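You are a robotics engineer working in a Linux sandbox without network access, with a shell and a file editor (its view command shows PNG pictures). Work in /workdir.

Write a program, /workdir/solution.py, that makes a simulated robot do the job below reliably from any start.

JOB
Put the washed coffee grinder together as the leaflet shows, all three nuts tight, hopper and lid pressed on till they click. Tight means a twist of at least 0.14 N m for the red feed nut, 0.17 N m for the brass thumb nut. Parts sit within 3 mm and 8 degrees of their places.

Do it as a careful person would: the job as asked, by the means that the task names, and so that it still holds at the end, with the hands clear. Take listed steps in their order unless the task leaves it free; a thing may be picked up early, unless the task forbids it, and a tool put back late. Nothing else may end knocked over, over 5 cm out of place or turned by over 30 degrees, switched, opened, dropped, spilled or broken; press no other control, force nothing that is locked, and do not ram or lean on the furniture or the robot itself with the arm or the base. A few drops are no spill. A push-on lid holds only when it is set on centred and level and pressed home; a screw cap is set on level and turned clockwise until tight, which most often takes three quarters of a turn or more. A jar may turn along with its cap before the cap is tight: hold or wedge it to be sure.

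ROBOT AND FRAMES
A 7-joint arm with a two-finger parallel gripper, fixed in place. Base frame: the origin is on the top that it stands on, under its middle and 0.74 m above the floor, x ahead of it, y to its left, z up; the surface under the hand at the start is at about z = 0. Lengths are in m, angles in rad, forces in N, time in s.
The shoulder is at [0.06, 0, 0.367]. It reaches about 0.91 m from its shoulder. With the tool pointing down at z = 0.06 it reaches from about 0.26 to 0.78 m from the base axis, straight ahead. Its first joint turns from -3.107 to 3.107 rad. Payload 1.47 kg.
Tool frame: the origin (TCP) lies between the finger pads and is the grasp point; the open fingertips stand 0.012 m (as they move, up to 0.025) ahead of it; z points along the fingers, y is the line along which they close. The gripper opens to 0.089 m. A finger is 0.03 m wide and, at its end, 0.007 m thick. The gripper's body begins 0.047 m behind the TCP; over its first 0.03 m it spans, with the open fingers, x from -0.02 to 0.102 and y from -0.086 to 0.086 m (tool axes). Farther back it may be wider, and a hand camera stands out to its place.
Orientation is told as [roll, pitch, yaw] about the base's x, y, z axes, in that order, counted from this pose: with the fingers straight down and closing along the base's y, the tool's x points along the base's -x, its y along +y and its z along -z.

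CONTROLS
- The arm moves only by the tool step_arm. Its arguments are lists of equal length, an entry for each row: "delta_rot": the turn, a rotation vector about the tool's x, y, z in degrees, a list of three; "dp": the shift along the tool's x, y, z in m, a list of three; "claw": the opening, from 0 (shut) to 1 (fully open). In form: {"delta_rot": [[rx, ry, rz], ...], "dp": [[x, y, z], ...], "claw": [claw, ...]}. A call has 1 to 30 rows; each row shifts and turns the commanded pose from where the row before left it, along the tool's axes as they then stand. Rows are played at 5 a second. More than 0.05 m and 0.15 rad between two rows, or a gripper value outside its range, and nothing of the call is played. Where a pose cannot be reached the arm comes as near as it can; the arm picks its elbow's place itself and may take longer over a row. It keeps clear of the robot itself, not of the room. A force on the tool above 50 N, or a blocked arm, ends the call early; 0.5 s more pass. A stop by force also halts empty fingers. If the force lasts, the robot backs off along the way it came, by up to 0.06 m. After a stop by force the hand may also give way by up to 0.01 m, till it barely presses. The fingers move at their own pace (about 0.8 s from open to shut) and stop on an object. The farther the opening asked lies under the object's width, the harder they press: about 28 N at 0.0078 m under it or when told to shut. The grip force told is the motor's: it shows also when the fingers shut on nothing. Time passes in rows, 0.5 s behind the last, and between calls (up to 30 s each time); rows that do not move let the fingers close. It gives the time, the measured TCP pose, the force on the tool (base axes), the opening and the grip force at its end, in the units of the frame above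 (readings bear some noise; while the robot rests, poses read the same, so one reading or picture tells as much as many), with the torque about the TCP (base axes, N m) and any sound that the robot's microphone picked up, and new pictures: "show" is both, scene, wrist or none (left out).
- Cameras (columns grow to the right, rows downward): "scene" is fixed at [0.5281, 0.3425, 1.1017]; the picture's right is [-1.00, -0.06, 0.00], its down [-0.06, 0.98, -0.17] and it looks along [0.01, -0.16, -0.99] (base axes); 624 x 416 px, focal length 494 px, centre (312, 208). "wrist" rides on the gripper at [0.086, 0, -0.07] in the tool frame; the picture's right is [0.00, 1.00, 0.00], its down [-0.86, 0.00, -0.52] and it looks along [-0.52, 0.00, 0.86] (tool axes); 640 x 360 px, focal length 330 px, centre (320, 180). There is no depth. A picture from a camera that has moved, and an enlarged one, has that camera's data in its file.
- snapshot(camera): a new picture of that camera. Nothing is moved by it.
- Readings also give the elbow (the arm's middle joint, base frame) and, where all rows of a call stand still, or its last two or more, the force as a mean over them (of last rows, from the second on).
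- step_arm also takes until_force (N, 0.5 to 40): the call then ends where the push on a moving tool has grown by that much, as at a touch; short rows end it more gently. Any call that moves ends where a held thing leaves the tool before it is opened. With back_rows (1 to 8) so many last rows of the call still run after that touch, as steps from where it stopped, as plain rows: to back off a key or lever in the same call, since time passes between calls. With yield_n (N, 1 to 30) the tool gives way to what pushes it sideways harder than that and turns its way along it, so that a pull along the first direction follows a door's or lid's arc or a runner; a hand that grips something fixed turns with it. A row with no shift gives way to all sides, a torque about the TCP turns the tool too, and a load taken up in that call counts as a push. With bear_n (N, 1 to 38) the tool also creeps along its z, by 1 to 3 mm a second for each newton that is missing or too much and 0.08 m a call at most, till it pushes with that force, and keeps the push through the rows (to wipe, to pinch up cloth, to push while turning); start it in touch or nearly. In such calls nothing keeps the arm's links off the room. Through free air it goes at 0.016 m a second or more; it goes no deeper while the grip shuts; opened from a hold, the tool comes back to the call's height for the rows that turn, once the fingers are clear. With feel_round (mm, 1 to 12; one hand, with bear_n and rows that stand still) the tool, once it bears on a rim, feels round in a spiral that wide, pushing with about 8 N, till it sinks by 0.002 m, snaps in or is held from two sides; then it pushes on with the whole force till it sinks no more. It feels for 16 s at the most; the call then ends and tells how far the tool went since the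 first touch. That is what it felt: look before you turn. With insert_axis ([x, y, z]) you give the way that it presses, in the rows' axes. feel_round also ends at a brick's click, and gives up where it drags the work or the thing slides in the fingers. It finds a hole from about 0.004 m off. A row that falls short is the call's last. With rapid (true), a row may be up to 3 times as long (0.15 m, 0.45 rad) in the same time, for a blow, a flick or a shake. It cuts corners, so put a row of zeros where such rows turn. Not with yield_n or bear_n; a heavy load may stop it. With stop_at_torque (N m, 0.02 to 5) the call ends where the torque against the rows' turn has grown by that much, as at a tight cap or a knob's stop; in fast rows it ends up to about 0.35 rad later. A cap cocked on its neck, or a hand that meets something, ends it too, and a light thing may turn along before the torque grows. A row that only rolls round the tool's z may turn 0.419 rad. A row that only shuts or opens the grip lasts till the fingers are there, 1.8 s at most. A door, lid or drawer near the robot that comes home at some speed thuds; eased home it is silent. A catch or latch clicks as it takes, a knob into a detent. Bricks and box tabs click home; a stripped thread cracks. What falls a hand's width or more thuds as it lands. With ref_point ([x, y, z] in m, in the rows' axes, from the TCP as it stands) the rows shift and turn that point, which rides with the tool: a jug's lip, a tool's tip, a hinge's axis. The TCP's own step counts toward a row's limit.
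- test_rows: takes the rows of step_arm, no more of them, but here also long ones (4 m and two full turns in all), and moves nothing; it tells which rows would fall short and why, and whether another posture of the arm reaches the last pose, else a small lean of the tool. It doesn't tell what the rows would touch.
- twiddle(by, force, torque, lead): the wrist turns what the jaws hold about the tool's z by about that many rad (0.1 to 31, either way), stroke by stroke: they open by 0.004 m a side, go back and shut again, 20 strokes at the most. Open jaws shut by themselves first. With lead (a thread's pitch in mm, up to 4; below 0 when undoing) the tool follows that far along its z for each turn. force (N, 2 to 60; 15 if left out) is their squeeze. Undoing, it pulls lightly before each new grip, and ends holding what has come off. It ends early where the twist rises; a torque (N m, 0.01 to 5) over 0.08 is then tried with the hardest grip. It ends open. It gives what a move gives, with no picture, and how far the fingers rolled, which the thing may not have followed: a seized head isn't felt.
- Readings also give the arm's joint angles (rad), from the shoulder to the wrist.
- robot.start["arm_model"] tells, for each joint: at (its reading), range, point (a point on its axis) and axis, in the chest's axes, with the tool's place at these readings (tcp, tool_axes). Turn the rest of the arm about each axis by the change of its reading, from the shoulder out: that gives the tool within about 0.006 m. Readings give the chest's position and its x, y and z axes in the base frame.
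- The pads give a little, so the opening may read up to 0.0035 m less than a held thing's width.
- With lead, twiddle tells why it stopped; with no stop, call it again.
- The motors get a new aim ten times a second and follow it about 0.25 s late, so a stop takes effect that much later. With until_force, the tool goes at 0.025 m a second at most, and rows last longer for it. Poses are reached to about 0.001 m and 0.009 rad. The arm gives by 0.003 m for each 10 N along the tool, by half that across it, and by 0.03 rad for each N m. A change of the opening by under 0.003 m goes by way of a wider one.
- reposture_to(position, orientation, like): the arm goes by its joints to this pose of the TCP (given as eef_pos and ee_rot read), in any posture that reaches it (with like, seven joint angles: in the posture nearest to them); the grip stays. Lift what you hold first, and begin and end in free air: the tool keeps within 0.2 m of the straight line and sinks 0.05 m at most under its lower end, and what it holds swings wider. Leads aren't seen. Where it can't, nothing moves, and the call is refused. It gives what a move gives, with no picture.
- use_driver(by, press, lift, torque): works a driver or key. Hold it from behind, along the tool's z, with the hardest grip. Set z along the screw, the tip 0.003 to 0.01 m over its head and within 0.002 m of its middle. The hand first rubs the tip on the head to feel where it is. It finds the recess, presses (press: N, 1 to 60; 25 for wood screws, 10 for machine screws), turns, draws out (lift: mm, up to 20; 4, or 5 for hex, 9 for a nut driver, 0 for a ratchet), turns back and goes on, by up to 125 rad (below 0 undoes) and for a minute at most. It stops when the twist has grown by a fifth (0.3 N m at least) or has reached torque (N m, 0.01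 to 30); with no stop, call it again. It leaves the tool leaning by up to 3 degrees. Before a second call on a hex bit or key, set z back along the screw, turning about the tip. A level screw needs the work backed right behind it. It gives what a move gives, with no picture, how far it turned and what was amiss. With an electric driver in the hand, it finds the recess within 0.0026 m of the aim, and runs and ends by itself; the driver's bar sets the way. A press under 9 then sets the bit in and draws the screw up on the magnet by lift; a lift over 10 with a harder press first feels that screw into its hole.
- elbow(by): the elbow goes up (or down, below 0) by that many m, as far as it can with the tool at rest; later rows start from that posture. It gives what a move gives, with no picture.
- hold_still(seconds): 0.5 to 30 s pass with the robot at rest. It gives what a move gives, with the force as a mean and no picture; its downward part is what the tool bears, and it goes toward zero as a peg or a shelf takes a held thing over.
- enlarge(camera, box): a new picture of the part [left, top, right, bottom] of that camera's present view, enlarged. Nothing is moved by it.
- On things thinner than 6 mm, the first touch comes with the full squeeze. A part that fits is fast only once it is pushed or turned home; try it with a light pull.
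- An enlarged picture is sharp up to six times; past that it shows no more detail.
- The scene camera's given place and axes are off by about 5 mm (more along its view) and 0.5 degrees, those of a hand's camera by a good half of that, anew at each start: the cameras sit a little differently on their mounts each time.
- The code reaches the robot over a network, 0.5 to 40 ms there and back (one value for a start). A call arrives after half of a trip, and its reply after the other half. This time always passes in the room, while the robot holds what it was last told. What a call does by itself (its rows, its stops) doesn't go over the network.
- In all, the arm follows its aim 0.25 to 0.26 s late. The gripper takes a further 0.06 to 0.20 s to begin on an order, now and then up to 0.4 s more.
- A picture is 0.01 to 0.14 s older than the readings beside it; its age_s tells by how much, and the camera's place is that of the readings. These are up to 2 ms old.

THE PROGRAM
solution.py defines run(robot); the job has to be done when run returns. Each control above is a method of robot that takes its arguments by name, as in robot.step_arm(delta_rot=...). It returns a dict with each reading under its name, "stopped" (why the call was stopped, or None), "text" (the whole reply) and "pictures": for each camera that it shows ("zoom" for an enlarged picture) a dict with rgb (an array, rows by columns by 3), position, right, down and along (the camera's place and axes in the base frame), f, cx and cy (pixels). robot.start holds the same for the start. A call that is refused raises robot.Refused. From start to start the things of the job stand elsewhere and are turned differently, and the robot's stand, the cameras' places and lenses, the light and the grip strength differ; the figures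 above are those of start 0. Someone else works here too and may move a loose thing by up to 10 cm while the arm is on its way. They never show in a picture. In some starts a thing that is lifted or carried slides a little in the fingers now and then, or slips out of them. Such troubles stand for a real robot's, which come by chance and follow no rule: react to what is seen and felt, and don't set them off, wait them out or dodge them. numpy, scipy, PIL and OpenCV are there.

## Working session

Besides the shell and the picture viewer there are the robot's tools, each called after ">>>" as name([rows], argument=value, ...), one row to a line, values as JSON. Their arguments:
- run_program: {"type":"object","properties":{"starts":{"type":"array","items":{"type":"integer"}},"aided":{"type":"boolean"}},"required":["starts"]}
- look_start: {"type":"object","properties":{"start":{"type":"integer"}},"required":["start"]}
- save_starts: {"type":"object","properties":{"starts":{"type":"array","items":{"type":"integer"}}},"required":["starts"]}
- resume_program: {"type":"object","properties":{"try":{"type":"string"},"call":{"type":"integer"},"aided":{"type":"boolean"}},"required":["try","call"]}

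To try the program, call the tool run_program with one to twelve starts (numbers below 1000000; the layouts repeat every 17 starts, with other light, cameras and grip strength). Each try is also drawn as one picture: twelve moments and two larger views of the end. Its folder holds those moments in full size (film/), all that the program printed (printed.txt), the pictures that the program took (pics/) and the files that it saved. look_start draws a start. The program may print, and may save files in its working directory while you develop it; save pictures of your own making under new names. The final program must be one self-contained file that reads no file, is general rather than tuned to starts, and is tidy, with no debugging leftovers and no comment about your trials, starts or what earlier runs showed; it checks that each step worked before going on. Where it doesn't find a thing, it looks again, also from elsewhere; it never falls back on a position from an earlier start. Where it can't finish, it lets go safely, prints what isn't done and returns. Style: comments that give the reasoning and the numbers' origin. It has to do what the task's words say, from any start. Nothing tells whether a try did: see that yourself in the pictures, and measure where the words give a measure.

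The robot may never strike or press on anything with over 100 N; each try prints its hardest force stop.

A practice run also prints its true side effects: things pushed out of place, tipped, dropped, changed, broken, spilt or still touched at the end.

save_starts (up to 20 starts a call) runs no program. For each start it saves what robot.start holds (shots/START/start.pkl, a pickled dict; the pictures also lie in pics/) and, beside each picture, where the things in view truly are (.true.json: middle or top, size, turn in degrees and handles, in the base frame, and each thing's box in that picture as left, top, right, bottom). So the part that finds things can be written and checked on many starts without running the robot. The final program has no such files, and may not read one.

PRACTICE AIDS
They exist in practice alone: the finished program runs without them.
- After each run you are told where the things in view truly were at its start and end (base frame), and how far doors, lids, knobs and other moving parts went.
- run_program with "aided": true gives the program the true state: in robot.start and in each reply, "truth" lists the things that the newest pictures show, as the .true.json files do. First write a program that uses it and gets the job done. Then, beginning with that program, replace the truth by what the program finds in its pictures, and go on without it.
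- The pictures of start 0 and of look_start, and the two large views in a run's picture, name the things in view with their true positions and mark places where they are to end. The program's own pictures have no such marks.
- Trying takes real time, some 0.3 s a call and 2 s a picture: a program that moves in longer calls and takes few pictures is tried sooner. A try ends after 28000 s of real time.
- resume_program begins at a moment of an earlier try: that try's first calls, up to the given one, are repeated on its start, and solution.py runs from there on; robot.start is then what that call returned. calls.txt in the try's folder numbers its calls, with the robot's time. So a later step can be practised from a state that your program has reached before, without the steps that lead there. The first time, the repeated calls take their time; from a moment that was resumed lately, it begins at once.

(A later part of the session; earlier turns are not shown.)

```bash
cd /workdir; cat src/i_job.py
```

```text
# -------------------------------------------------------------- workplace

HIGH = 0.37  # a TCP height that clears the leaflet with any part in hand
PLAIN = 0.65  # the leaflet scores less only where little of it shows
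SURE = 0.55  # share of edges found: 0.7 or more if a part is there, under 0.4 if not
SCENE_ERROR = 0.035  # three times what 5 mm and half a degree make, 1.1 m from that camera
# The hand camera's mount is told to about 3 mm across its view, 7 along it and 6 mrad.
MOUNT_GIVE = np.array([3 * MM, 3 * MM, 7 * MM, 0.006, 0.006, 0.006])


class Thing:
    """A part at a pose. One that is in doubt may lie quite another way."""

    def __init__(self, kind, T, grip=None, doubt=False):
        self.kind, self.pose, self.grip, self.doubt = kind, T, grip, doubt
        self.measured = False  # from close by

    def points(self):
        return apply(self.pose, self.kind.shape.points)

    def on_table(self):
        """Whether it stands upright on the table."""
        return stands(self.pose) and self.pose[2, 3] < 0.01

    def balls(self):
        return np.pad(self.points()[::3], [(0, 0), (0, 1)])


def best_fit(shape, guesses, pictures, give, **options):
    """The pose and the share of found edges for the guess that fits best."""
    return max((fit(shape, T, pictures, give, **options)[:2] for T in guesses),
               key=lambda result: result[1])


class Workplace:
    """Knows what stands where, and moves the hand among it."""

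    def __init__(self, robot):
        self.arm = Arm(robot)
        self.eyes = Eyes(robot, self.arm)
        self.leaflet = self.base = None
        self.leaflet_score = 0.5  # the least that counts as a find
        self.loose, self.fitted = [], []  # the poses of fitted parts are on the base
        self.held = None  # its pose is in the tool frame
        self.lost = {}  # for a kind of which a part went astray: where that was
        self.afar = {}  # for each thing: whether its pose is from the scene camera
        self.table = np.zeros((0, 3))  # the corners of as much of it as has been seen
        self.lengthwise = 0.0  # the heading of its longest side

    # ---- moving

    def grinder(self):
        if self.base is None:
            return []
        return [(BASE, self.base)] + [(t.kind.shape, self.base @ t.pose) for t in self.fitted]

    def standing(self, *but):
        things = [(t.kind.shape, t.pose) for t in self.loose if t not in but]
        return things + self.grinder() + [(LEAFLET, self.leaflet)] * (self.leaflet is not None)

    def walls(self):
        """The table stands against a wall, behind the leaflet. Till that has
        been found, there may be one on either long side."""
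        if self.leaflet is None:
            yaws, inside = self.lengthwise + np.array([0, HALF]), self.table
        else:
            yaws = [yaw_of(self.leaflet) + wrap(self.lengthwise - yaw_of(self.leaflet), QUARTER)]
            inside = np.vstack([self.table, apply(self.leaflet, LEAFLET.points)])
        backs = [(W, apply(inv(W), inside)[:, 1].max()) for W in (flat(0, 0, yaw) for yaw in yaws)]
        # The robot's stand takes up 0.2 m in any case.
        return [Block(W, (-3, max(back, 0.2), -1), (3, 3, 2)) for W, back in backs]

    def ground(self):
        """Points 20 mm apart that lie 70 mm or more inside the table."""
        outline = self.table[:, :2].astype(np.float32)
        xs, ys = (np.arange(lo, hi, 0.02) for lo, hi in zip(outline.min(0), outline.max(0)))
        return np.array([(x, y, 0) for x in xs for y in ys
                         if cv2.pointPolygonTest(outline, (float(x), float(y)), True) > 0.07])

    def obstacles(self, *but):
        return self.walls() + [b for shape, T in self.standing(*but) for b in blocks_of(shape, T)]

    def blocks(self, *but):
        return STAND + self.obstacles(*but)

    def arm_room(self, postures):
        """The least gap between the arm's links and the room."""
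        balls = np.vstack([self.arm.chain.balls(q) for q in postures])
        return min((block.distance(balls[:, :3]) - balls[:, 3]).min()
                   for block in self.obstacles() + [TABLE] if block.top > 0.05 or block is TABLE)

    def reaches(self, path, spare=1.0):
        """Whether the arm can follow the poses nimbly, with its links 20 mm clear
        and its elbow 0.1 rad short of its end. The way to a pose that has been
        chosen so makes do with less to spare."""
        chain = self.arm.chain
        postures = chain.follow(path, chain.posture(path[0]), swings=False)
        return (len(postures) == len(path) and (spare < 1 or all(map(chain.is_nimble, postures)))
                and max(q[3] for q in postures) < chain.range[3, 1] - 0.1 * spare
                and max(abs(stance(T)[3]) for T in path) < MAX_TWIST + 0.3
                and self.arm_room(postures) > 0.02 * spare)

    def route(self, goal):
        """Up, round and down, no higher than it takes to pass 20 mm clear.
        Close to the shoulder the arm cannot lift straight, so up may be outward too."""
        start, near = self.arm.aim, self.obstacles()
        balls = hand_balls(max(self.arm.width, self.arm.opening * (self.held is None)))
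        if self.held:
            balls = np.vstack([balls, self.held.balls()])
        blocks = near + [CLUTTER]
        if self.base is not None:
            # The base may have been moved by 0.1 m too; its studs are cleared by 8 mm.
            blocks.append(Block(self.base, (-0.17, -0.11, 0), (0.17, 0.11, BASE.height - 0.012)))
        # Closer than 10 mm to the stand only where the way begins or ends as close.
        least = min(clearance([start, goal], balls, STAND) - 2 * MM, 0.01)
        lowest = HIGH if self.leaflet is None else min(start[2, 3], goal[2, 3])
        heights = np.r_[np.arange(lowest, HIGH, 0.015), HIGH]
        for outward, z in itertools.product((0, 0.03, 0.07), heights):
            up, over = (at_height(T, max(z, T[2, 3])) for T in (start, goal))
            up = from_stance(stance(up) + [0, outward, 0, 0, 0, 0])
            rise, across = straight(start, up, 0.02 if outward else ROW_SHIFT), arc(up, over)
            if (clearance([up] + across, balls, blocks) > 0.02
                    and clearance(across, balls, STAND) > least
                    and (not outward or clearance(rise, balls, near) > 8 * MM)):
                # Rows that stand still keep the lagging arm from cutting corners.
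                path = rise + [up] + across + [over] + straight(over, goal)
                if self.reaches(path, spare=0.4):
                    return path
        return None

    def can_go(self, goal, *then):
        route = self.route(goal)
        return route is not None and self.arm.can_play(route + list(then))

    def mind_elbow(self, path):
        """The robot shares each turn between its first and third joints, so the
        elbow drifts aside. It is set back where the drift would pass 0.5 rad, or
        swung to where it stays 40 mm clear. Returns how many rows that will do for."""
        arm, chain = self.arm, self.arm.chain

        def cost(q):
            postures = chain.follow(path, q, swings=True)
            if not postures:
                return 1.0
            drift = abs(postures[-1][2]) + 1 - len(postures) / len(path)
            return max(0.04 - self.arm_room(postures), 0) + 0.02 * drift

        as_it_is = cost(arm.joints) - 0.01
        if as_it_is > 0:
            least, swing = min((cost(chain.posture(arm.aim, swing)) + 0.005 * abs(swing), swing)
                               for swing in np.arange(-0.75, 0.8, 0.25))
            if least < as_it_is + 0.005:
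                arm.swing_elbow(swing)
        return max(len(chain.follow(path, arm.joints, swings=True)), 1)

    def go(self, goal, then=None):
        """Takes the hand to the goal, and readies the elbow for a move on from there."""
        arm, near = self.arm, close(self.arm.aim, goal, 0.012, 0.1)
        path = straight(arm.aim, goal) if near else self.route(goal)
        if path is None:
            raise Trouble("there is no clear way for the hand")
        while path:
            rows = len(path) if near else self.mind_elbow(path)
            if not arm.play(straight(arm.aim, path[0]) + path[1:rows]):
                raise Trouble("the hand did not get there: %s" % (arm.stopped or "it fell short"))
            path = path[rows:]
        if then is not None:
            self.mind_elbow(straight(goal, then, 0.02))
        if not close(arm.aim, arm.tool, 1.5 * MM, 0.012):
            arm.aim = arm.tool  # touches shift the robot's own aim a little; follow it

    def unfold(self):
        """Brings the arm into its elbow-up posture, high over the table."""
        arm = self.arm
        arm.move(at_height(arm.aim, max(HIGH, arm.aim[2, 3])))
        goal = from_stance([stance(arm.aim)[0], 0.31, HIGH, 0, 0, 0])
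        arm.reposture(goal, arm.chain.posture(goal))

    def view_pose(self, target, distance, twist, lean):
        """A tool pose from which the hand camera looks at the target, or None."""
        T = hand(target, stance(pose(target, HAND_DOWN))[0] + twist, lean)
        camera = T @ self.eyes.mount
        T = shifted(T, target - camera[:3, 3] - distance * camera[:3, 2])
        if self.reaches([T]) and clearance([T], hand_balls(FULL_WIDTH), self.blocks()) > 0.022:
            return T
        return None

    def viewpoints(self, target, distance):
        """Takes the hand camera to one side of the target after another, some 25
        degrees apart at least. The steepest view comes first."""
        taken = []
        for farther, lean, twist in itertools.product(
                (0, 0.08), (0.3, 0, 0.6, 0.9, -0.3, 1.2), (0, 1.5, -1.5, 0.8, -0.8, 2.2, -2.2)):
            goal = self.view_pose(target, distance + farther, twist, lean)
            if goal is None:
                continue
            along, eye = (goal @ self.eyes.mount)[:3, 2:].T
            before = target - 0.02 * along  # the target itself may lie within a stud
            hidden = any(shape.hides(apply(inv(T), [before]), apply(inv(T), eye))[0]
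                         for shape, T in self.standing() if shape in (BASE, LEAFLET))
            if not hidden and all(along @ other < 0.9 for other in taken) and self.can_go(goal):
                taken.append(along)
                self.go(goal)
                yield

    def close_ups(self, target, radius, count=2):
        """Pictures of all within that radius of the target, from different sides."""
        around = target + radius * np.vstack([np.eye(3), -np.eye(3)])
        sides = itertools.islice(self.viewpoints(target, 0.19 + radius / 2), count)
        return [self.eyes.hand_view(around) for _ in sides]

    def views(self, around):
        """Pictures of the table from both cameras, spreading out from that point.
        The arm hides another part of it from the scene camera each time."""
        left = [p for p in self.ground() if 0.25 < norm(p[:2] - SHOULDER[:2]) < 0.75]
        point, distance = around * [1, 1, 0] + 0.01 * UP, 0.3
        while point is not None:
            for _ in itertools.islice(self.viewpoints(point, distance), 2 if distance < 0.4 else 1):
                yield self.eyes.hand_view()
                yield self.eyes.scene_view()
            point, distance = min(left, key=lambda p: norm((p - around)[:2]), default=None), 0.47
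            left = [p for p in left if norm(p - point) > 0.2]

    # ---- looking

    def note_table(self, view):
        """Widens the table's outline by what a scene picture shows of it."""
        hull = cv2.convexHull(cv2.findNonZero(view.table.astype(np.uint8)))
        corners = view.on_level(cv2.approxPolyDP(hull, 3, True)[:, 0].astype(float))
        if not len(self.table):
            # Sides along the picture's border are not the table's.
            sides = [b - a for a, b in zip(corners, np.roll(corners, 1, 0))
                     if view.source.shows(view.source.pixels((a + b) / 2), 15)]
            self.lengthwise = np.arctan2(*max(sides, key=norm)[1::-1])
        corners = np.vstack([self.table, corners])
        outermost = cv2.convexHull(corners[:, :2].astype(np.float32), returnPoints=False)
        self.table = corners[outermost[:, 0]]

    def take_in(self, picture, within=None, sought=None):
        """Notes what the picture shows of the things that stand on the table.
        New ones of the sought kind are left to the caller."""
        view, afar = TopView(picture), not picture.in_front
        if afar:
            self.note_table(view)
        if self.leaflet_score < PLAIN:
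            score, T = view.find_leaflet()
            if score > self.leaflet_score:
                self.leaflet_score, self.leaflet, self.afar[LEAFLET] = score, T, afar
        done = [t.kind for t in self.fitted + [self.held] if t]
        kinds = [k for k in STEPS if done.count(k) < len(k.seats)]
        upright = [t for t in self.loose if t.on_table()]
        seen = []
        for score, kind, T in view.find(kinds + [GRINDER] * (self.base is None),
                                        self.standing(*upright), within):
            if kind is GRINDER:
                self.base, self.afar[BASE] = T if self.base is None else self.base, afar
                continue
            others = sorted((t for t in upright if t.kind is kind and t not in seen),
                            key=lambda t: apart(t.pose, T))
            if others and apart(others[0].pose, T) < SCENE_ERROR:
                thing = others[0]
                if thing.measured and apart(thing.pose, T) < 0.01:
                    T = thing.pose
            elif ([t.kind for t in self.loose] + done).count(kind) < len(kind.seats):
                if kind is sought:
                    continue
                thing = Thing(kind, T, doubt=kind in self.lost)
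                self.loose.append(thing)
            elif others and score > 0.7 and apart(others[0].pose, T) < 0.13:
                thing = others[0]  # someone has moved it
            else:
                continue
            thing.pose, self.afar[thing] = T, afar
            seen.append(thing)
        return view

    def survey(self):
        self.take_in(self.eyes.scene_view())
        views = self.views(self.arm.tool[:3, 3])
        parts = sum(len(kind.seats) for kind in STEPS)
        while self.base is None or self.leaflet_score < PLAIN or len(self.loose) < parts:
            picture = next(views, None)
            if picture is None:
                break  # parts are looked for again when their turn comes
            self.take_in(picture)
        if self.base is None or self.leaflet is None:
            raise Trouble("the base and the leaflet are not both to be seen")

    def find_base(self):
        """Finds the base in the hand camera's view, roughly, whatever is on it."""
        for _ in itertools.islice(self.viewpoints(self.base[:3, 3] + 0.15 * UP, 0.3), 4):
            picture = self.eyes.hand_view()
            view = TopView(picture)
            guesses = [view.try_kind(GRINDER, np.eye(4), u, v)[1] for u, v, radius in view.spots()
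                       if radius > 35 and apart(pose(view.on_level((u, v))), self.base) < 0.22]
            T, share = max((self.fit_base([picture], T, 5 * MM) for T in guesses + [self.base]),
                           key=lambda result: result[1])
            if share > 0.5:
                self.base = T
                return
        raise Trouble("the base is not to be seen near where it was")

    def calibrate(self):
        """Corrects the hand camera's mount, and with that the scene camera's place."""
        rough = self.base
        if not any(self.measure_mount() for _ in range(3)):
            raise Trouble("the views of the base do not agree")
        # All else that the scene camera showed is off by as much as the base was,
        # unless that is more than the camera's error and the base has been moved.
        if self.afar[BASE] and apart(rough, self.base) < SCENE_ERROR:
            error = self.eyes.scene_error = (rough - self.base)[:3, 3]
            self.table -= error
            self.leaflet = shifted(self.leaflet, -error * self.afar[LEAFLET])
            for thing in self.loose:
                thing.pose = shifted(thing.pose, -error * self.afar[thing])

    def measure_mount(self):
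        """Looks at the base from several sides. Only the camera's true mount makes
        these views agree, so they fix both that and the base. Tells whether they do."""
        self.eyes.mount, pictures = self.eyes.told, []
        self.find_base()
        for twist, lean in ((0, 0.35), (2.1, 0), (-2.1, 0)):
            goals = (self.view_pose(apply(self.base, (0, 0, 0.09)), distance, twist, lean)
                     for distance in (0.2, 0.24, 0.28))
            goal = next((T for T in goals if T is not None and self.can_go(T)), None)
            if goal is not None:
                self.go(goal)
                pictures.append(self.eyes.hand_view(apply(self.base, np.vstack(BASE.lumps[1:]))))
        self.guess_mount(pictures)
        self.fit_mount(pictures, 2.5 * MM)
        # With the shaft where a held part will be, errors cancel just there.
        for twist in (-2.3, -0.8, 0.8, 2.3):
            goal = hand(apply(self.base, (0, 0, 0.165)), stance(self.base)[0] + twist)
            gap = clearance([goal], hand_balls(FULL_WIDTH), self.blocks())
            if gap > 0.01 and self.can_go(goal):
                self.go(goal)
                pictures.append(self.eyes.hand_view(
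                    apply(self.base, np.vstack([BASE.lumps[1], BASE.lumps[4]]))))
                self.fit_mount(pictures, 2.5 * MM)
        return len(pictures) > 3 and self.fit_mount(pictures, 1.5 * MM) > SURE

    def correct_mount(self, change, pictures):
        self.eyes.mount = self.eyes.mount @ change
        for picture in pictures:
            picture.camera = picture.tool @ self.eyes.mount

    def guess_mount(self, pictures):
        """A fit finds edges from 4 mm off only, so each picture is first searched
        alone. It shows the base shifted by as much as the mount is, the other way."""
        steps = np.arange(-12, 13, 4) * MM
        guesses = [shifted(self.base, (x, y, 0)) for x in steps for y in steps]
        rows = [np.c_[np.zeros((3, 2)), np.diag(MM / MOUNT_GIVE[:3]), np.zeros(3)]]
        for picture in pictures:
            T, _ = best_fit(BASE, guesses, [picture], [5 * MM] * 3 + [0, 0, 0.03], reach=4 * MM)
            rows.append(np.c_[np.eye(3, 2), -picture.camera[:3, :3], (T - self.base)[:3, 3]])
        rows = np.vstack(rows)
        x, y, *shift = np.linalg.lstsq(rows[:, :5], rows[:, 5], rcond=None)[0]
        self.base = shifted(self.base, (x, y, 0))
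        self.correct_mount(pose(shift), pictures)

    def fit_mount(self, pictures, reach):
        self.base, share, change = fit(BASE, self.base, pictures, [3 * MM, 3 * MM, 0, 0, 0, 0.03],
                                       reach=reach, camera_give=MOUNT_GIVE)
        self.correct_mount(change, pictures)
        return share

    def fit_base(self, pictures, guess, reach=3 * MM):
        """The base's pose and the share of its edges found, past all that is on it."""
        for picture in pictures if self.held else []:
            picture.in_front[2:] = [(self.held.kind.shape, picture.tool @ self.held.pose)]
        return fit(BASE, guess, pictures, [reach, reach, 0, 0, 0, 10 * reach], reach=reach,
                   blockers=[(t.kind.shape, guess @ t.pose) for t in self.fitted])[:2]

    def base_stayed(self):
        """Checks the base from where the hand is. With much of it hidden, that
        is good to 1.3 mm and 0.025 rad only."""
        T, share = self.fit_base([self.eyes.hand_view()], self.base)
        slack = np.interp(share, (0.6, 0.85), (2.0, 1.0))
        return share > 0.45 and close(T, self.base, slack * MM, slack * 0.016)

    def measure_base(self):
        """Measures the base anew from three sides, after a search if need be."""
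        for search in (False, True):
            if search:
                self.find_base()
            pictures = self.close_ups(self.base[:3, 3] + 0.145 * UP, 0.08, 3)
            T, share = self.fit_base(pictures, self.base)
            if share > 0.5:
                self.base = self.fit_base(pictures, T, 1.5 * MM)[0]
                return
        raise Trouble("the base cannot be measured")

    def examine(self, kind, T):
        """Finds out how a part lies that may have fallen, and notes it. Returns
        it, or None if close pictures from two sides do not show it."""
        shape, middle = kind.shape, apply(T, kind.shape.weight)
        pictures, guesses = self.close_ups(middle, shape.radius + 0.035), [T]
        for picture in pictures:
            view = TopView(picture)
            expected = view.pixels(middle)
            u, v = next((spot[:2] for spot in view.spots()
                         if norm(spot[:2] - expected) < 15 + shape.radius / MM / 2), expected)
            guesses += [view.try_kind(kind, rest, u, v)[1] for rest in kind.rests]
        # It may lean on something, or rest a little otherwise than reckoned.
        options = dict(give=[3 * MM, 3 * MM, MM, 0.04, 0.04, 0.15], blockers=self.standing(),
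                       reach=2.5 * MM)
        T, share = best_fit(shape, guesses, pictures, **options)
        if share < 0.75:
            middle = pose(apply(T, shape.weight))
            guesses = [set_on(shape, middle @ pose(axes=rot([x, y, 0])) @ inv(middle) @ T, 0)
                       for x, y in itertools.product((0, -0.15, 0.15, -0.3, 0.3), repeat=2)]
            T, share = best_fit(shape, [T] + guesses, pictures, **options)
        if share < SURE:
            return None
        if shape in REVERSIBLE and T[2, 2] < -0.5:
            T = T @ pose((0, 0, shape.height), HAND_DOWN)
        thing = Thing(kind, flat(*T[:2, 3], yaw_of(T)) if stands(T) and T[2, 3] < 0.01 else T)
        thing.measured = True
        self.loose.append(thing)
        return thing

    def finds_on_table(self, kind):
        for picture in self.views(self.lost.get(kind, self.arm.tool[:3, 3])):
            view = self.take_in(picture, sought=kind)
            yield from (T for _, _, T in view.find([kind], self.standing(), fallen=True))

    def finds_on_grinder(self, kind):
        top = max(apply(T, shape.points)[:, 2].max() for shape, T in self.grinder())
        pictures = self.close_ups(self.base[:3, 3] + (top - 0.02) * UP, 0.09, 3)
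        found = search(kind, pictures, self.grinder(), self.base,
                       (-0.08, -0.05, 0.07), (0.08, 0.06, top))
        yield from (T for worth, T in found if worth > 0.15)

    def look_for(self, kind):
        """Finds a part that is not where it was, however it lies."""
        tried = []
        for T in itertools.chain(self.finds_on_table(kind), self.finds_on_grinder(kind)):
            if all(norm((T - other)[:3, 3]) > 0.015 for other in tried):
                tried.append(T)
                thing = self.examine(kind, T)
                if thing is not None:
                    return thing
        raise Trouble("the %s is nowhere to be seen" % kind.name)
```

```bash
cd /workdir; cat src/j_build.py
```

```text
# ----------------------------------------------------------------- taking

HOVER = 0.092  # lifts a part 20 mm over the tallest other one
SPARE, LOOSE = 12 * MM, 6 * MM  # how much wider than a part the fingers take it, and leave it
SQUEEZE = 12 * MM  # asked under its width: the full grip, and a loss shows in the opening
LEANS = np.arange(-7, 12) / 10  # beyond these the hand's casing or its camera meets the table


def spare_for(thing):
    """On the grinder there is no more room to take a part than there was to leave it."""
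    return LOOSE if thing.points()[:, 2].min() > 0.02 else SPARE


def grasp_on(thing, grip, way, lean):
    """The tool pose at which the fingers close on the part, and the part as it
    will then lie in them; None if they cannot hold it that way."""
    shape, T = thing.kind.shape, thing.pose
    closing = T[:3, :3] @ [np.sin(way), -np.cos(way), 0]
    if abs(closing[2]) > 0.55:
        return None
    R = hand((0, 0, 0), np.arctan2(closing[1], closing[0]) + QUARTER, lean)[:3, :3]
    # The fingers' lowest edge goes below the spot where the pads bear.
    spot = apply(T, (0, 0, grip.bears))
    floor = apply(T, shape.points)[:, 2].min()
    below = grip.bears - grip.tips if stands(T) else min(8 * MM, spot[2] - floor - 1.5 * MM)
    # Leaning, that edge is a corner, and the spot lies on the pad's diagonal.
    sine, cosine = abs(np.sin(lean)), np.cos(lean)
    inward = min(15 * MM, below / (sine + cosine)) if lean else 0
    back = (below - inward * sine) / cosine
    on_pad = np.array([np.sign(lean) * (inward - 15 * MM), 0, tip_reach(grip.width) - back])
    grasp = pose(spot - R @ on_pad, R)
    # The pads square the part up as they close.
    square = pose(spot) @ pose(axes=rot(np.cross(closing, R[:, 1]))) @ pose(-spot)
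    return grasp, Thing(thing.kind, inv(grasp) @ square @ T, grip)


def hover_over(grasp):
    """Where the hand comes from: along its fingers, but at most 30 degrees aslant."""
    aside = grasp[:3, 2] * [1, 1, 0]
    slant = min(np.arcsin(norm(aside)), 0.5)
    return shifted(grasp, HOVER * (UP - np.tan(slant) * aside / max(norm(aside), 1e-9)))


def in_the_way(held, grasp):
    """Whether some other bit of the part meets the hand as that comes down."""
    points, grip = apply(held.pose, held.kind.shape.points), held.grip
    body = hand_balls(grip.width)
    body = body[body[:, 3] > 12 * MM]
    for share in (0, 0.1, 0.25):
        x, y, z = (points - share * (inv(grasp) @ hover_over(grasp))[:3, 3]).T
        between = (np.abs(x) < 15.5 * MM) & (z < tip_reach(grip.width))
        # The links close in 45 mm behind the fingertips.
        if (between & ((np.abs(y) > grip.width / 2 + 1.5 * MM) | (z < -0.025))).any():
            return True
    return (np.linalg.norm(points[:, None] - body[:, :3], axis=2) < body[:, 3]).any()


def room_for(grasp, held, spare, blocks):
    """The least gap as the hand comes in, and as it goes out with the part."""
    way = straight(hover_over(grasp), grasp, 0.012)
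    gap = clearance(way, hand_balls(held.grip.width + spare), blocks)
    if apart(way[0], grasp) < MM:
        return gap  # straight up, the part comes free of whatever it touches
    return min(gap, clearance(way[:-1], held.balls(), blocks) + 2 * MM)


def landings(held):
    """The leans of the hand at which it can set the part on the table, best
    first, as (the tilt in which the part comes to rest, its topple, lean)."""
    shape = held.kind.shape
    axis = held.pose[:3, 2]
    leans = wrap(np.arctan2(axis[0], -axis[2]) + np.arange(-90, 90) * WHOLE / 180)
    ups = np.c_[np.sin(leans), 0 * leans, -np.cos(leans)]
    lowest = (ups @ apply(held.pose, shape.points).T).min(1)
    height = ups @ apply(held.pose, shape.weight) - lowest
    # Let go, it turns about the closing line till its weight is lowest.
    rest = np.arange(180)
    for _ in range(90):
        beside = (rest[:, None] + [0, -1, 1, -2, 2]) % 180
        rest = beside[np.arange(180), height[beside].argmin(1)]
    tilt = np.arccos(np.clip(ups @ axis, -1, 1))[rest]
    if held.kind.shape in REVERSIBLE:
        tilt = np.minimum(tilt, HALF - tilt)
    balls = hand_balls(held.grip.width + SPARE)
    room = (ups @ balls[:, :3].T - balls[:, 3] - 4 * MM * (balls[:, 3] > 0)).min(1) - lowest
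    # Not within 10 degrees of toppling the other way.
    sure = (rest == np.roll(rest, 5)) & (rest == np.roll(rest, -5))
    return sorted((round(tilt[k], 1), abs(wrap(leans[k] - leans[rest[k]])), leans[k])
                  for k in np.flatnonzero(sure & (room > 0.5 * MM) & (np.abs(leans) < 1.25)))


class Handling(Workplace):
    """Takes parts up and sets them down."""

    def best_placing(self, held, seat, *gone, least=0.5 * MM):
        """Of the turns that the part may have on its seat, the one that leaves the
        hand the most room, as a pose on the base; None if none leaves the least."""
        kind, options = held.kind, []
        balls, blocks = hand_balls(held.grip.width + LOOSE), self.blocks(*gone)
        for turn in np.arange(0, WHOLE - 1e-6, kind.period or WHOLE / 24):
            place = seat @ flat(0, 0, turn)
            goal = self.base @ place @ inv(held.pose)
            path = [goal] + straight(goal, shifted(goal, UP * (kind.entry + 0.025)), 0.015)
            gap, twist = clearance(path, balls, blocks), abs(stance(goal)[3])
            if gap > least and twist < MAX_TWIST:
                options.append((twist * MM - min(gap, 0.008), place, path))
        options.sort(key=lambda option: option[0])
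        return next((place for _, place, path in options if self.reaches(path)), None)

    def grasps(self, thing, seat, *gone):
        """Grasps that have room, as (tool pose, part in hand, prospect). First
        come those from which the part can go on its seat (prospect -1), then
        those that can set it down most nearly upright (prospect: its tilt then).
        Things named as gone are left out of the reckoning."""
        kind, blocks, ranked = thing.kind, self.blocks(thing, *gone), {}
        upright, spare = stands(thing.pose), spare_for(thing)
        for (n, grip), lean in itertools.product(enumerate(kind.grips), LEANS):
            for way in grip.ways:
                found = grasp_on(thing, grip, way, lean)
                if found is None or abs(stance(found[0])[3]) > MAX_TWIST:
                    continue
                if upright:
                    tilt, cost = 0, n + abs(np.sin(way)) * (grip.ways is ASKEW)
                else:
                    tilt, topple, _ = (landings(found[1]) + [(HALF, HALF, 0)])[0]
                    off_level = abs(thing.pose[2, :2] @ [np.sin(way), -np.cos(way)])
                    cost = 4 * topple + 8 * round(off_level, 1)
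                cost = round(cost + abs(lean), 1)
                ranked.setdefault((tilt, cost), []).append(found)
                if upright and n == 0 and abs(lean) < 0.65:
                    ranked.setdefault((-1, cost), []).append(found)
        for (prospect, _), group in sorted(ranked.items()):
            options = []
            for grasp, held in group:
                balls = hand_balls(held.grip.width + spare)
                body = balls[balls[:, 3] > 0]
                gap = room_for(grasp, held, spare, blocks)
                over_table = (apply(grasp, body[:, :3])[:, 2] - body[:, 3]).min()
                if gap > (spare - LOOSE) / 2 and over_table > 4 * MM:
                    options.append((abs(stance(grasp)[3]) * MM - min(gap, 0.015), grasp, held))
            for _, grasp, held in sorted(options, key=lambda option: option[0]):
                way = straight(grasp, hover_over(grasp)) + [shifted(hover_over(grasp), 0.04 * UP)]
                if (self.reaches([grasp] + way) and not in_the_way(held, grasp)
                        and (prospect >= 0 or self.best_placing(held, seat, thing) is not None)):
                    yield grasp, held, prospect

    def best_grasp(self, thing, seat, *gone):
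        for grasp, held, prospect in itertools.islice(self.grasps(thing, seat, *gone), 60):
            if self.can_go(hover_over(grasp), *straight(hover_over(grasp), grasp)):
                return grasp, held, prospect
        return None

    def measure(self, thing):
        """The standing part's pose from a close picture; tells whether it is there."""
        shape, period = thing.kind.shape, thing.kind.period
        pictures = [self.eyes.hand_view(thing.points())]
        give, others = [2 * MM, 2 * MM, 0, 0, 0, 0.15 * (period > 0)], self.standing(thing)
        # From afar, the chute looks much the same turned about.
        ways = [thing.pose] + [thing.pose @ flat(0, 0, HALF)] * (shape is CHUTE)
        for steps in (np.zeros(1), np.arange(-9, 10, 3) * MM):
            guesses = [shifted(T, (x, y, 0)) for T in ways for x in steps for y in steps]
            T, share = best_fit(shape, guesses, pictures, give, blockers=others, reach=2.5 * MM)
            if share > 0.8:
                break
        # A square hole or a lug is too small to be sure of from afar.
        turns = np.arange(0, period, 0.2) if shape in (SWEEPER, CONE, RING_BURR) else [0]
        thing.pose, share = best_fit(shape, [T @ flat(0, 0, turn) for turn in turns], pictures,
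                                     give, blockers=others, reach=MM)
        thing.measured = share > SURE
        return thing.measured

    def give_up_on(self, thing, why):
        """Forgets a part's pose, all but where to start looking."""
        self.loose.remove(thing)
        self.lost[thing.kind] = thing.pose[:3, 3]
        raise Trouble(why)

    def approach(self, thing, seat):
        """Brings the hand over the part and checks it there. Returns the grasp
        as best_grasp does, or None if there is no room for one."""
        kind = thing.kind
        for _ in range(5):
            found = self.best_grasp(thing, seat)
            if found is None:
                return None
            grasp, held, prospect = found
            self.arm.opening = held.grip.width + spare_for(thing)
            self.go(hover_over(grasp), then=grasp)
            if not thing.on_table():
                return found  # it has just been examined
            before = thing.pose
            self.take_in(self.eyes.hand_view(), within=(before, 0.16))
            if apart(thing.pose, before) > 0.01:
                continue
            if not self.measure(thing):
                self.give_up_on(thing, "it is no longer where it was")
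            # The same grasp again, on the part as it really stands.
            turn = wrap(yaw_of(thing.pose) - yaw_of(before), kind.period) if kind.period else 0
            follows = turn * (held.grip.ways is not ANY_WAY)
            grasp = pose(thing.pose[:3, 3]) @ flat(0, 0, follows) @ pose(-before[:3, 3]) @ grasp
            held.pose = inv(grasp) @ thing.pose
            if (room_for(grasp, held, SPARE, self.blocks(thing)) > 2 * MM and abs(follows) < 0.15
                    and (prospect >= 0 or self.best_placing(held, seat, thing) is not None)):
                return grasp, held, prospect
        raise Trouble("it keeps turning up elsewhere")

    def pick(self, thing, grasp, held):
        arm, hover = self.arm, hover_over(grasp)
        arm.move(hover)
        if not arm.move(shifted(grasp, 3 * MM * UP), step=5 * MM, until_force=6):
            arm.move(hover, step=0.02)
            self.give_up_on(thing, "the fingers met something on the way down")
        arm.move(grasp)
        arm.settle(grasp)
        held.pose = shifted(held.pose, (inv(arm.tool) @ grasp)[:3, 3] * [1, 0, 1])
        arm.grip(held.grip.width - SQUEEZE)
        if not self.holds(held):
            arm.rest()  # the fingers may be late
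        if not self.holds(held):
            arm.grip(held.grip.width + spare_for(thing))
            arm.move(hover, step=0.02)
            self.give_up_on(thing, "the fingers did not close on it")
        self.loose.remove(thing)
        self.held = held
        if thing.on_table():
            # While it still stands there, its height is known: a picture does the rest.
            T, share = self.fit_in_hand(self.see_in_hand(), [np.eye(4)], 0.7 * MM, 0.1 * MM, 0.005)
            held.pose = T if share > SURE else held.pose
        arm.move(hover, step=0.02)
        self.feel_grip()

    def holds(self, held):
        # The pads give by up to 3.5 mm.
        return -5 * MM < self.arm.width - held.grip.width < 3 * MM

    def feel_grip(self):
        if not self.holds(self.held):
            raise Slipped("the fingers no longer hold it")

    def see_in_hand(self):
        picture = self.eyes.hand_view(apply(self.arm.tool, self.held.points()))
        self.feel_grip()
        return picture

    def fit_in_hand(self, picture, slides, level, down, swing):
        """The held part's pose in the tool, and the share of its edges found.
        The slides to start from and the gives are about the middle of the pads:
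        level along them, straight down, and turning between them."""
        held, tool = self.held, picture.tool
        upright = rot([0, -stance(tool)[5], 0])
        pads = tool @ pose((0, 0, tip_reach(held.grip.width) - 7 * MM), upright)
        guesses = [pads @ S @ inv(pads) @ tool @ held.pose for S in slides]
        give = [level, 0.3 * MM, down, 0.005, swing, 0.05 * (held.kind.period > 0)]
        T, _ = best_fit(held.kind.shape, guesses, [picture], give, frame=pads)
        T, share, _ = fit(held.kind.shape, T, [picture], give, pads, reach=MM)
        return inv(tool) @ T, share

    def look_in_hand(self):
        """Measures how the part lies in the fingers; tells whether that worked."""
        picture = self.see_in_hand()
        T, share = self.fit_in_hand(picture, [np.eye(4)], 0.5 * MM, 0.2 * MM, 0.005)
        if share < 0.65 or not close(T, self.held.pose, 0.6 * MM, 0.03):
            # It has slid or swung. The camera looks 31 degrees aslant and can hardly
            # tell a slide down from one along the pads, but down is the likelier.
            slides = [pose((x * MM, 0, z * MM), rot([0, swing, 0])) for x, z, swing in
                      itertools.product((0, -3, 3), (2, 0, 4.5, 7), (0, -0.15, 0.15))]
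            slid, more = self.fit_in_hand(picture, slides, MM, 2.5 * MM, 0.05)
            if more > share - 0.02:
                T, share = slid, more
        if share > 0.5:
            self.held.pose = T
        return share > 0.5

    def release(self, by):
        self.arm.grip(self.held.grip.width + by)
        thing, self.held = self.held, None
        return thing

    def landing_poses(self):
        """Tool poses that set the held part on a free spot, best first, each
        with the part as it then rests, if it does not topple."""
        held, blocks, ground = self.held, self.blocks(), self.ground()
        shape, balls = held.kind.shape, hand_balls(held.grip.width + SPARE)
        room = np.min([b.distance(ground + UP * min(0.066, b.frame[2, 3])) for b in blocks], 0)
        room -= shape.radius
        # Best is a roomy spot close by, at a radius where the hand can lean any way.
        radius = np.hypot(*(ground - SHOULDER)[:, :2].T)
        cost = (0.15 * np.linalg.norm(ground - self.arm.tool[:3, 3], axis=1)
                - np.minimum(room, 0.07) + np.maximum(np.abs(radius - 0.46) - 0.16, 0))
        spots = []
        for k in np.argsort(cost):
            if room[k] > 0.015 and all(norm(ground[k] - other) > 0.05 for other in spots):
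                spots.append(ground[k])
        options = landings(held)
        for _, topple, lean in options[:1] + options[2::3]:
            for spot, twist in itertools.product(spots[:20], (0, 0.8, -0.8, 1.5, -1.5, 2.2, -2.2)):
                T = hand((0, 0, 0), stance(pose(spot, HAND_DOWN))[0] + twist, lean) @ held.pose
                T = set_on(shape, shifted(T, spot - apply(T, shape.weight)), 0)
                goal = T @ inv(held.pose)
                way = [shifted(goal, z * UP) for z in np.linspace(0, HOVER, 4)]
                if clearance(way, balls, blocks) > 8 * MM and self.reaches(way):
                    yield goal, Thing(held.kind, T) if topple < 0.05 else None

    def set_down(self, seat):
        """Sets the held part down as nearly upright as the hand can, and so that
        the next grasp gets further with it."""
        arm = self.arm
        self.look_in_hand()
        for n, (goal, thing) in enumerate(itertools.islice(self.landing_poses(), 80)):
            if thing is not None and n < 40:
                prospect = next(self.grasps(thing, seat), (0, 0, HALF))[2]
                if prospect > tilt_of(thing.pose) - 0.3:
                    continue
            if self.can_go(shifted(goal, HOVER * UP), goal):
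                break
        else:
            raise Trouble("there is no free spot to set it on")
        self.go(shifted(goal, HOVER * UP), then=goal)
        self.feel_grip()
        self.put_down(goal[2, 3], steady=thing is not None)

    def put_down(self, z, steady):
        """Lowers the hand till the part touches, at about that height, and lets go."""
        arm = self.arm
        arm.lower(z - 4 * MM, force=4, step=4 * MM)
        T = arm.tool @ self.held.pose
        kind = self.release(SPARE).kind
        steady = steady and stands(T) and abs(T[2, 3]) < 5 * MM
        T = flat(*T[:2, 3], yaw_of(T)) if steady else T
        self.loose.append(Thing(kind, T, doubt=not steady))
        arm.move(shifted(arm.aim, HOVER * UP), step=0.02)

    def make_room(self, thing, seat):
        """Moves aside the neighbour that keeps the hand from the part."""
        for other in sorted(self.loose, key=lambda t: apart(t.pose, thing.pose))[1:4]:
            if self.best_grasp(thing, seat, other) is not None:
                found = self.approach(other, other.kind.seats[0])
                if found is not None:
                    self.pick(other, *found[:2])
                    return self.set_down(other.kind.seats[0])
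        self.give_up_on(thing, "the hand cannot get at it")

    def fetch(self, kind, seat):
        """Ends with a part of that kind in a grip that will do for fitting it."""
        for _ in range(8):
            # Of two, the one nearer the base is best taken while the grinder is lower.
            thing = min((t for t in self.loose if t.kind is kind), default=None,
                        key=lambda t: apart(t.pose, self.base)) or self.look_for(kind)
            if thing.doubt:
                self.loose.remove(thing)
                self.lost[kind] = thing.pose[:3, 3]
                self.examine(kind, thing.pose)
                continue
            found = self.approach(thing, seat)
            if found is None:
                self.make_room(thing, seat)
                continue
            grasp, held, prospect = found
            self.pick(thing, grasp, held)
            if prospect < 0:
                return
            self.set_down(seat)
        raise Trouble("no grip on it will do for fitting it")
```

```bash
cd /workdir; cat src/k_fit.py
```

```text
# ---------------------------------------------------------------- fitting

PITCH = 1.25  # mm; the threads are M8
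THREAD = 7.5 * MM  # how high over its seat a nut rests on its thread's start
TIGHT = 0.22  # N m: the 0.14 and 0.17 asked for, and the wrist's noise of 0.02 on top
SEATED = 2 * MM  # the job allows 3 mm, and a picture tells a height to about 1 mm
ATTEMPTS = 10
# Radii and angles of a spiral with 0.6 mm between its steps and between its
# turns, which is less than the holes' play, out to 2.6 mm.
SPIRAL = [(0.6 * MM * np.sqrt(k / np.pi), 2 * np.sqrt(k * np.pi)) for k in range(60)]
GIVE = 0.15 * MM  # by which the arm yields sideways to each newton


def excess(kind, T, place):
    """How much higher a part stands anywhere than it may till it is screwed or pressed home."""
    allowed = SEATED + THREAD * (kind.shape in THREADED) + 3 * MM * (kind.shape in CLICKING)
    return apply(T - place, kind.shape.points)[:, 2].max() - allowed


class Assembly(Handling):
    """Fits the parts one by one."""

    def goal_for(self, place, over=0.0):
        """The tool pose that has the held part that high over its place."""
        return shifted(self.base @ place @ inv(self.held.pose), UP * over)

    def placing(self, seat):
        # The grasp was chosen with room to spare, but no part lies quite as planned.
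        place = self.best_placing(self.held, seat, least=-0.5 * MM)
        if place is None:
            raise Trouble("it cannot go on from this grip")
        return place

    def bring(self, seat):
        """Brings the held part just over its stud, shaft or socket. Returns its place."""
        kind, arm = self.held.kind, self.arm
        over = max(kind.entry + 0.025, BASE.height + 0.015 - seat[2, 3])
        place = self.placing(seat)
        self.go(self.goal_for(place, over), then=self.goal_for(place))
        if not self.base_stayed():
            self.measure_base()
            place = self.placing(seat)
            self.go(self.goal_for(place, over), then=self.goal_for(place))
        arm.move(self.goal_for(place, kind.entry + 0.025), step=0.02)
        before = self.held.pose
        if not self.look_in_hand():
            raise Trouble("it does not lie in the fingers as it did")
        if not close(before, self.held.pose, 2 * MM, 0.04):
            place = self.placing(seat)
            self.go(self.goal_for(place, kind.entry + 0.025))
        arm.move(self.goal_for(place, kind.entry + 2 * MM), step=0.01)
        if not arm.settle(self.goal_for(place, kind.entry + 2 * MM)):
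            raise Trouble("the hand does not come to rest over its place")
        return place

    def feel_for_hole(self):
        """Rubs the held part round in a spiral till it sinks; tells whether it did.
        The spiral gives way to side pushes of over 3 N, as 5 N shift the base."""
        arm, part = self.arm, self.arm.tool @ self.held.pose
        middle = pose(part[:3, 3] + (arm.aim - arm.tool)[:3, 3])
        grip, level = inv(middle) @ arm.aim, arm.tool[2, 3]
        for radius, angle in SPIRAL:
            # A part that is not round also rocks, by as much at 70 mm from its axis.
            rock = radius / 0.07 * np.sin(1.7 * angle) * (self.held.kind.period > 0)
            goal = middle @ flat(radius * np.cos(angle), radius * np.sin(angle), rock) @ grip
            arm.play([at_height(goal, arm.tool[2, 3] - 2.2 * MM)] * 3)  # some 5 N
            push, twist = arm.force * [1, 1, 0], arm.torque[2]
            if arm.tool[2, 3] < level - 1.2 * MM:  # a rim gives by 0.5 mm at the most
                arm.move(shifted(arm.aim, GIVE * push))
                return True
            middle = shifted(middle, 1.5 * GIVE * push * max(1 - 3 / max(norm(push), 1e-6), 0))
            middle = middle @ flat(0, 0, 0.05 * (twist - np.clip(twist, -0.15, 0.15)))
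        arm.move(at_height(middle @ grip, level))
        return False

    def slide_on(self, place):
        """Lowers the held part with a light push, to its place, its thread or its
        catch. The studs have a shoulder to stick on, besides their ends. Tells
        whether it went on freely."""
        arm, shape = self.arm, self.held.kind.shape
        goal = self.goal_for(place, THREAD * (shape in THREADED))[2, 3]
        if shape is LID:
            # Its tapered plug falls into place from here, with no push on the hopper.
            arm.lower(goal + 2.5 * MM, force=2, step=MM)
            return True
        # The plate is only 1.2 mm high in the middle while one end rests on a shoulder.
        enough = {PLATE: 0.6 * MM, HOPPER: 4 * MM}.get(shape, 1.5 * MM)
        for attempt in range(8):
            arm.lower(goal - 4 * MM, force=6)
            self.feel_grip()
            short = arm.tool[2, 3] - goal
            if short < enough:
                return attempt == 0
            if not self.feel_for_hole():
                break
        # Up to 7 mm may be a slide in the fingers; the picture afterwards tells.
        if short > 7 * MM:
            raise Trouble("it sticks %.0f mm short of its place" % (short / MM))
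        return False

    def press_home(self):
        """Presses the hopper's rim or the lid's knob with the fingertips till it
        clicks, or with 25 N. Let go, the part is free to snap down."""
        arm, part = self.arm, self.fitted[-1]
        opening = 46 * MM * (part.kind.shape is HOPPER)  # the tips are 7 mm thick
        top = part.kind.shape.height + tip_reach(opening)
        touch = hand(apply(self.base @ part.pose, (0, 0, top)), stance(self.base)[0])
        over, near = shifted(touch, 0.025 * UP), shifted(touch, 6 * MM * UP)
        arm.grip(opening)
        self.go(over)
        arm.move(near, step=5 * MM)
        arm.settle(near)
        snaps = arm.heard.count("snap")
        arm.lower(touch[2, 3] - 0.01, force=1.5, step=0.5 * MM)
        # 3 N sideways on the knob pop the hopper's catch. Held back, the tool creeps
        # outward by 0.45 of that, so it is aimed inward and gives way to the rest.
        way, aims = -UP - 0.45 * rot(UP * stance(touch)[0])[:, 0], [arm.aim]
        while arm.heard.count("snap") == snaps and arm.force[2] < 25 and len(aims) < 40:
            aims.append(shifted(arm.aim, 0.6 * MM * way + GIVE * arm.force * [1, 1, 0]))
            arm.play(aims[-1:] * 3)
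        arm.play(aims[::-1] + straight(aims[0], at_height(aims[0], over[2, 3])))

    def reseat_hopper(self):
        """A push on the lid does not latch the hopper under it, so that is lifted
        by its wall and set home anew. 24 mm over its foot, the fingertips leave
        the pads clear of the lid's rim."""
        arm, hopper = self.arm, self.fitted[-2]
        width = hopper.kind.grips[0].width
        over_foot = 24 * MM + tip_reach(width)
        grasp = hand(apply(self.base @ hopper.pose, (0, 0, over_foot)), stance(self.base)[0])
        over = shifted(grasp, HOVER * UP)
        arm.opening = width + SPARE
        self.go(over)
        arm.settle(over)
        if not arm.lower(grasp[2, 3], force=3, step=4 * MM):
            arm.settle(grasp)
            arm.grip(width - SQUEEZE)
            arm.move(shifted(arm.aim, 0.02 * UP), step=4 * MM)
            arm.lower(grasp[2, 3] - 6 * MM, force=6)
            arm.grip(width + LOOSE)
        arm.move(at_height(arm.aim, over[2, 3]), step=0.02)

    def latch(self, shape):
        """Sees to it that the part's catch holds, and any under it."""
        needed = CLICKING.index(shape) + 1
        if self.arm.catches() < needed:
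            self.press_home()
        if self.arm.catches() < needed and shape is LID:
            self.reseat_hopper()
        if self.arm.catches() < needed:
            raise Trouble("it has not clicked home")

    def see_on_seat(self, kind, place):
        """The pose of the part on its stud, shaft or socket, at whatever height;
        None if it is not there."""
        shape, goal = kind.shape, self.base @ place
        give = [0.5 * MM, 0.5 * MM, 1.5 * MM, 0.01, 0.01, 0.05 * (kind.period > 0)]
        pictures = [self.eyes.hand_view(apply(goal, shape.points))]
        guesses = [shifted(goal, UP * z * MM) for z in (0, 4, 8)]
        T, share = best_fit(shape, guesses, pictures, give, blockers=self.grinder())
        if share < 0.65 or excess(kind, T, place) > 0:
            middle = apply(goal, shape.weight) + UP * kind.entry / 2
            pictures = self.close_ups(middle, max(shape.radius, (kind.entry + shape.height) / 2))
            guesses = [shifted(goal, UP * z) for z in np.arange(0, kind.entry, 3 * MM)]
            other, more = best_fit(shape, guesses, pictures, give, blockers=self.grinder())
            if more > SURE:
                return other
        return T if share > SURE else None

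    def confirm(self, kind, place):
        """Notes the part as fitted if it is seen on its seat, its thread or its catch."""
        T = self.see_on_seat(kind, place)
        if T is None:
            self.measure_base()  # it may have been pushed
            T = self.see_on_seat(kind, place)
        if T is None:
            self.lost[kind] = (self.base @ place)[:3, 3]
            raise Trouble("it is not to be seen on its seat")
        if excess(kind, T, place) > 0:
            self.loose.append(Thing(kind, T))
            raise Trouble("it sits %.0f mm too high" % ((T - place)[2, 3] / MM))
        self.fitted.append(Thing(kind, at_height(place, T[2, 3])))

    def rise_over(self, kind, place):
        """Straight up, till the fingertips are clear of the part and the studs."""
        top = max(place[2, 3] + kind.shape.height + THREAD, BASE.height * (kind.shape is SLEEVE))
        self.arm.move(at_height(self.arm.aim, top + 0.042), step=0.02)

    def put_on(self, kind, seat):
        self.fetch(kind, seat)
        place = self.bring(seat)
        freely = self.slide_on(place)
        self.release(LOOSE)
        self.rise_over(kind, place)
        self.confirm(kind, place)
        if not freely:
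            self.measure_base()

    def recover(self, kind, seat):
        """After a trouble: gets the hand clear and empty, and finds what fell."""
        arm, held = self.arm, self.held
        if held is None:
            return
        where = arm.tool @ held.pose
        with contextlib.suppress(Slipped):
            arm.grip(held.grip.width - SQUEEZE)  # a stop may have halted the fingers
        if arm.width > arm.opening + 3 * MM:
            if apart(where, self.base) < 0.1:
                arm.move(at_height(arm.aim, max(arm.aim[2, 3], 0.2)), step=5 * MM, until_force=15)
            return self.set_down(held.kind.seats[0])
        self.held, self.lost[held.kind] = None, where[:3, 3]
        if held.kind is kind and apart(where, self.base @ seat) < 0.03:
            self.confirm(kind, seat)  # it may have fallen into place
        else:
            self.look_for(held.kind)

    def screw_down(self, nut):
        """One go at a nut that sits on its thread. Tells whether the twist rose."""
        arm, grip, seat = self.arm, nut.kind.grips[0], nut.kind.seats[0]
        over_foot = grip.tips + tip_reach(grip.width)
        goal = hand(apply(self.base @ nut.pose, (0, 0, over_foot)), stance(self.base)[0])
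        arm.opening = grip.width + SPARE
        self.go(shifted(goal, 0.025 * UP))
        arm.settle(shifted(goal, 0.025 * UP))
        if arm.lower(goal[2, 3], step=4 * MM):
            raise Trouble("the fingers met something on the way down")
        arm.settle(goal)
        joint = arm.joints[6]
        # The hand follows the thread whether the nut does or not, so it ends
        # before the fingertips reach what the nut sits on.
        while (left := arm.tool[2, 3] - (seat[2, 3] + over_foot - 3 * MM)) > 0.3 * MM:
            arm.special("twiddle", by=min(WHOLE * left / MM / PITCH, 30), torque=TIGHT, lead=PITCH)
            if arm.stopped or arm.reply["fingers rolled"] < 1:
                break
        tight = "torque asked for" in arm.stopped
        arm.opening = arm.width
        self.rise_over(nut.kind, nut.pose)
        arm.unwind(joint)
        return tight

    def tighten(self):
        """Screws the last fitted nut down till it is tight on its seat. One that
        stays tight a little higher is taken, up to what the job allows."""
        for allowed in np.linspace(SEATED, 2.9 * MM, 4):
            nut = self.fitted[-1]
            seat = at_height(nut.pose, nut.kind.seats[0][2, 3])
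            tight = self.screw_down(nut)
            self.fitted.pop()
            self.confirm(nut.kind, seat)
            if tight and self.fitted[-1].pose[2, 3] - seat[2, 3] < allowed:
                return
        raise Trouble("it does not get tight on its seat")

    def fit_part(self, kind, seat):
        count = len(self.fitted)
        for attempt in range(ATTEMPTS):
            try:
                if attempt:
                    self.recover(kind, seat)
                if len(self.fitted) == count:
                    self.put_on(kind, seat)
                if kind.shape in THREADED:
                    self.tighten()
                if kind.shape in CLICKING:
                    self.latch(kind.shape)
                return
            except Trouble as trouble:
                print("%s: %s" % (kind.name, trouble))
        raise Trouble("the %s would not go on" % kind.name)

    def leave(self):
        """Lets go of anything held and takes the hand well clear."""
        try:
            if self.held:
                self.recover(self.held.kind, self.held.kind.seats[0])
        finally:
            if self.held:
                self.put_down(0, steady=False)  # on whatever is under it
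            self.go(from_stance([stance(self.arm.aim)[0], 0.31, HIGH, 0, 0, 0]))


def run(robot):
    job = Assembly(robot)
    steps = [(kind, seat) for kind in STEPS for seat in kind.seats]
    try:
        job.unfold()
        job.survey()
        job.calibrate()
        while steps:
            job.fit_part(*steps[0])
            print("fitted: %s" % steps.pop(0)[0].name)
    except Trouble as trouble:
        print("stopped: %s" % trouble)
    try:
        job.leave()
    except Trouble as trouble:
        print("while leaving: %s" % trouble)
    if steps:
        print("not done: %s" % ", ".join(kind.name for kind, _ in steps))
    else:
        print("the grinder is assembled")
```

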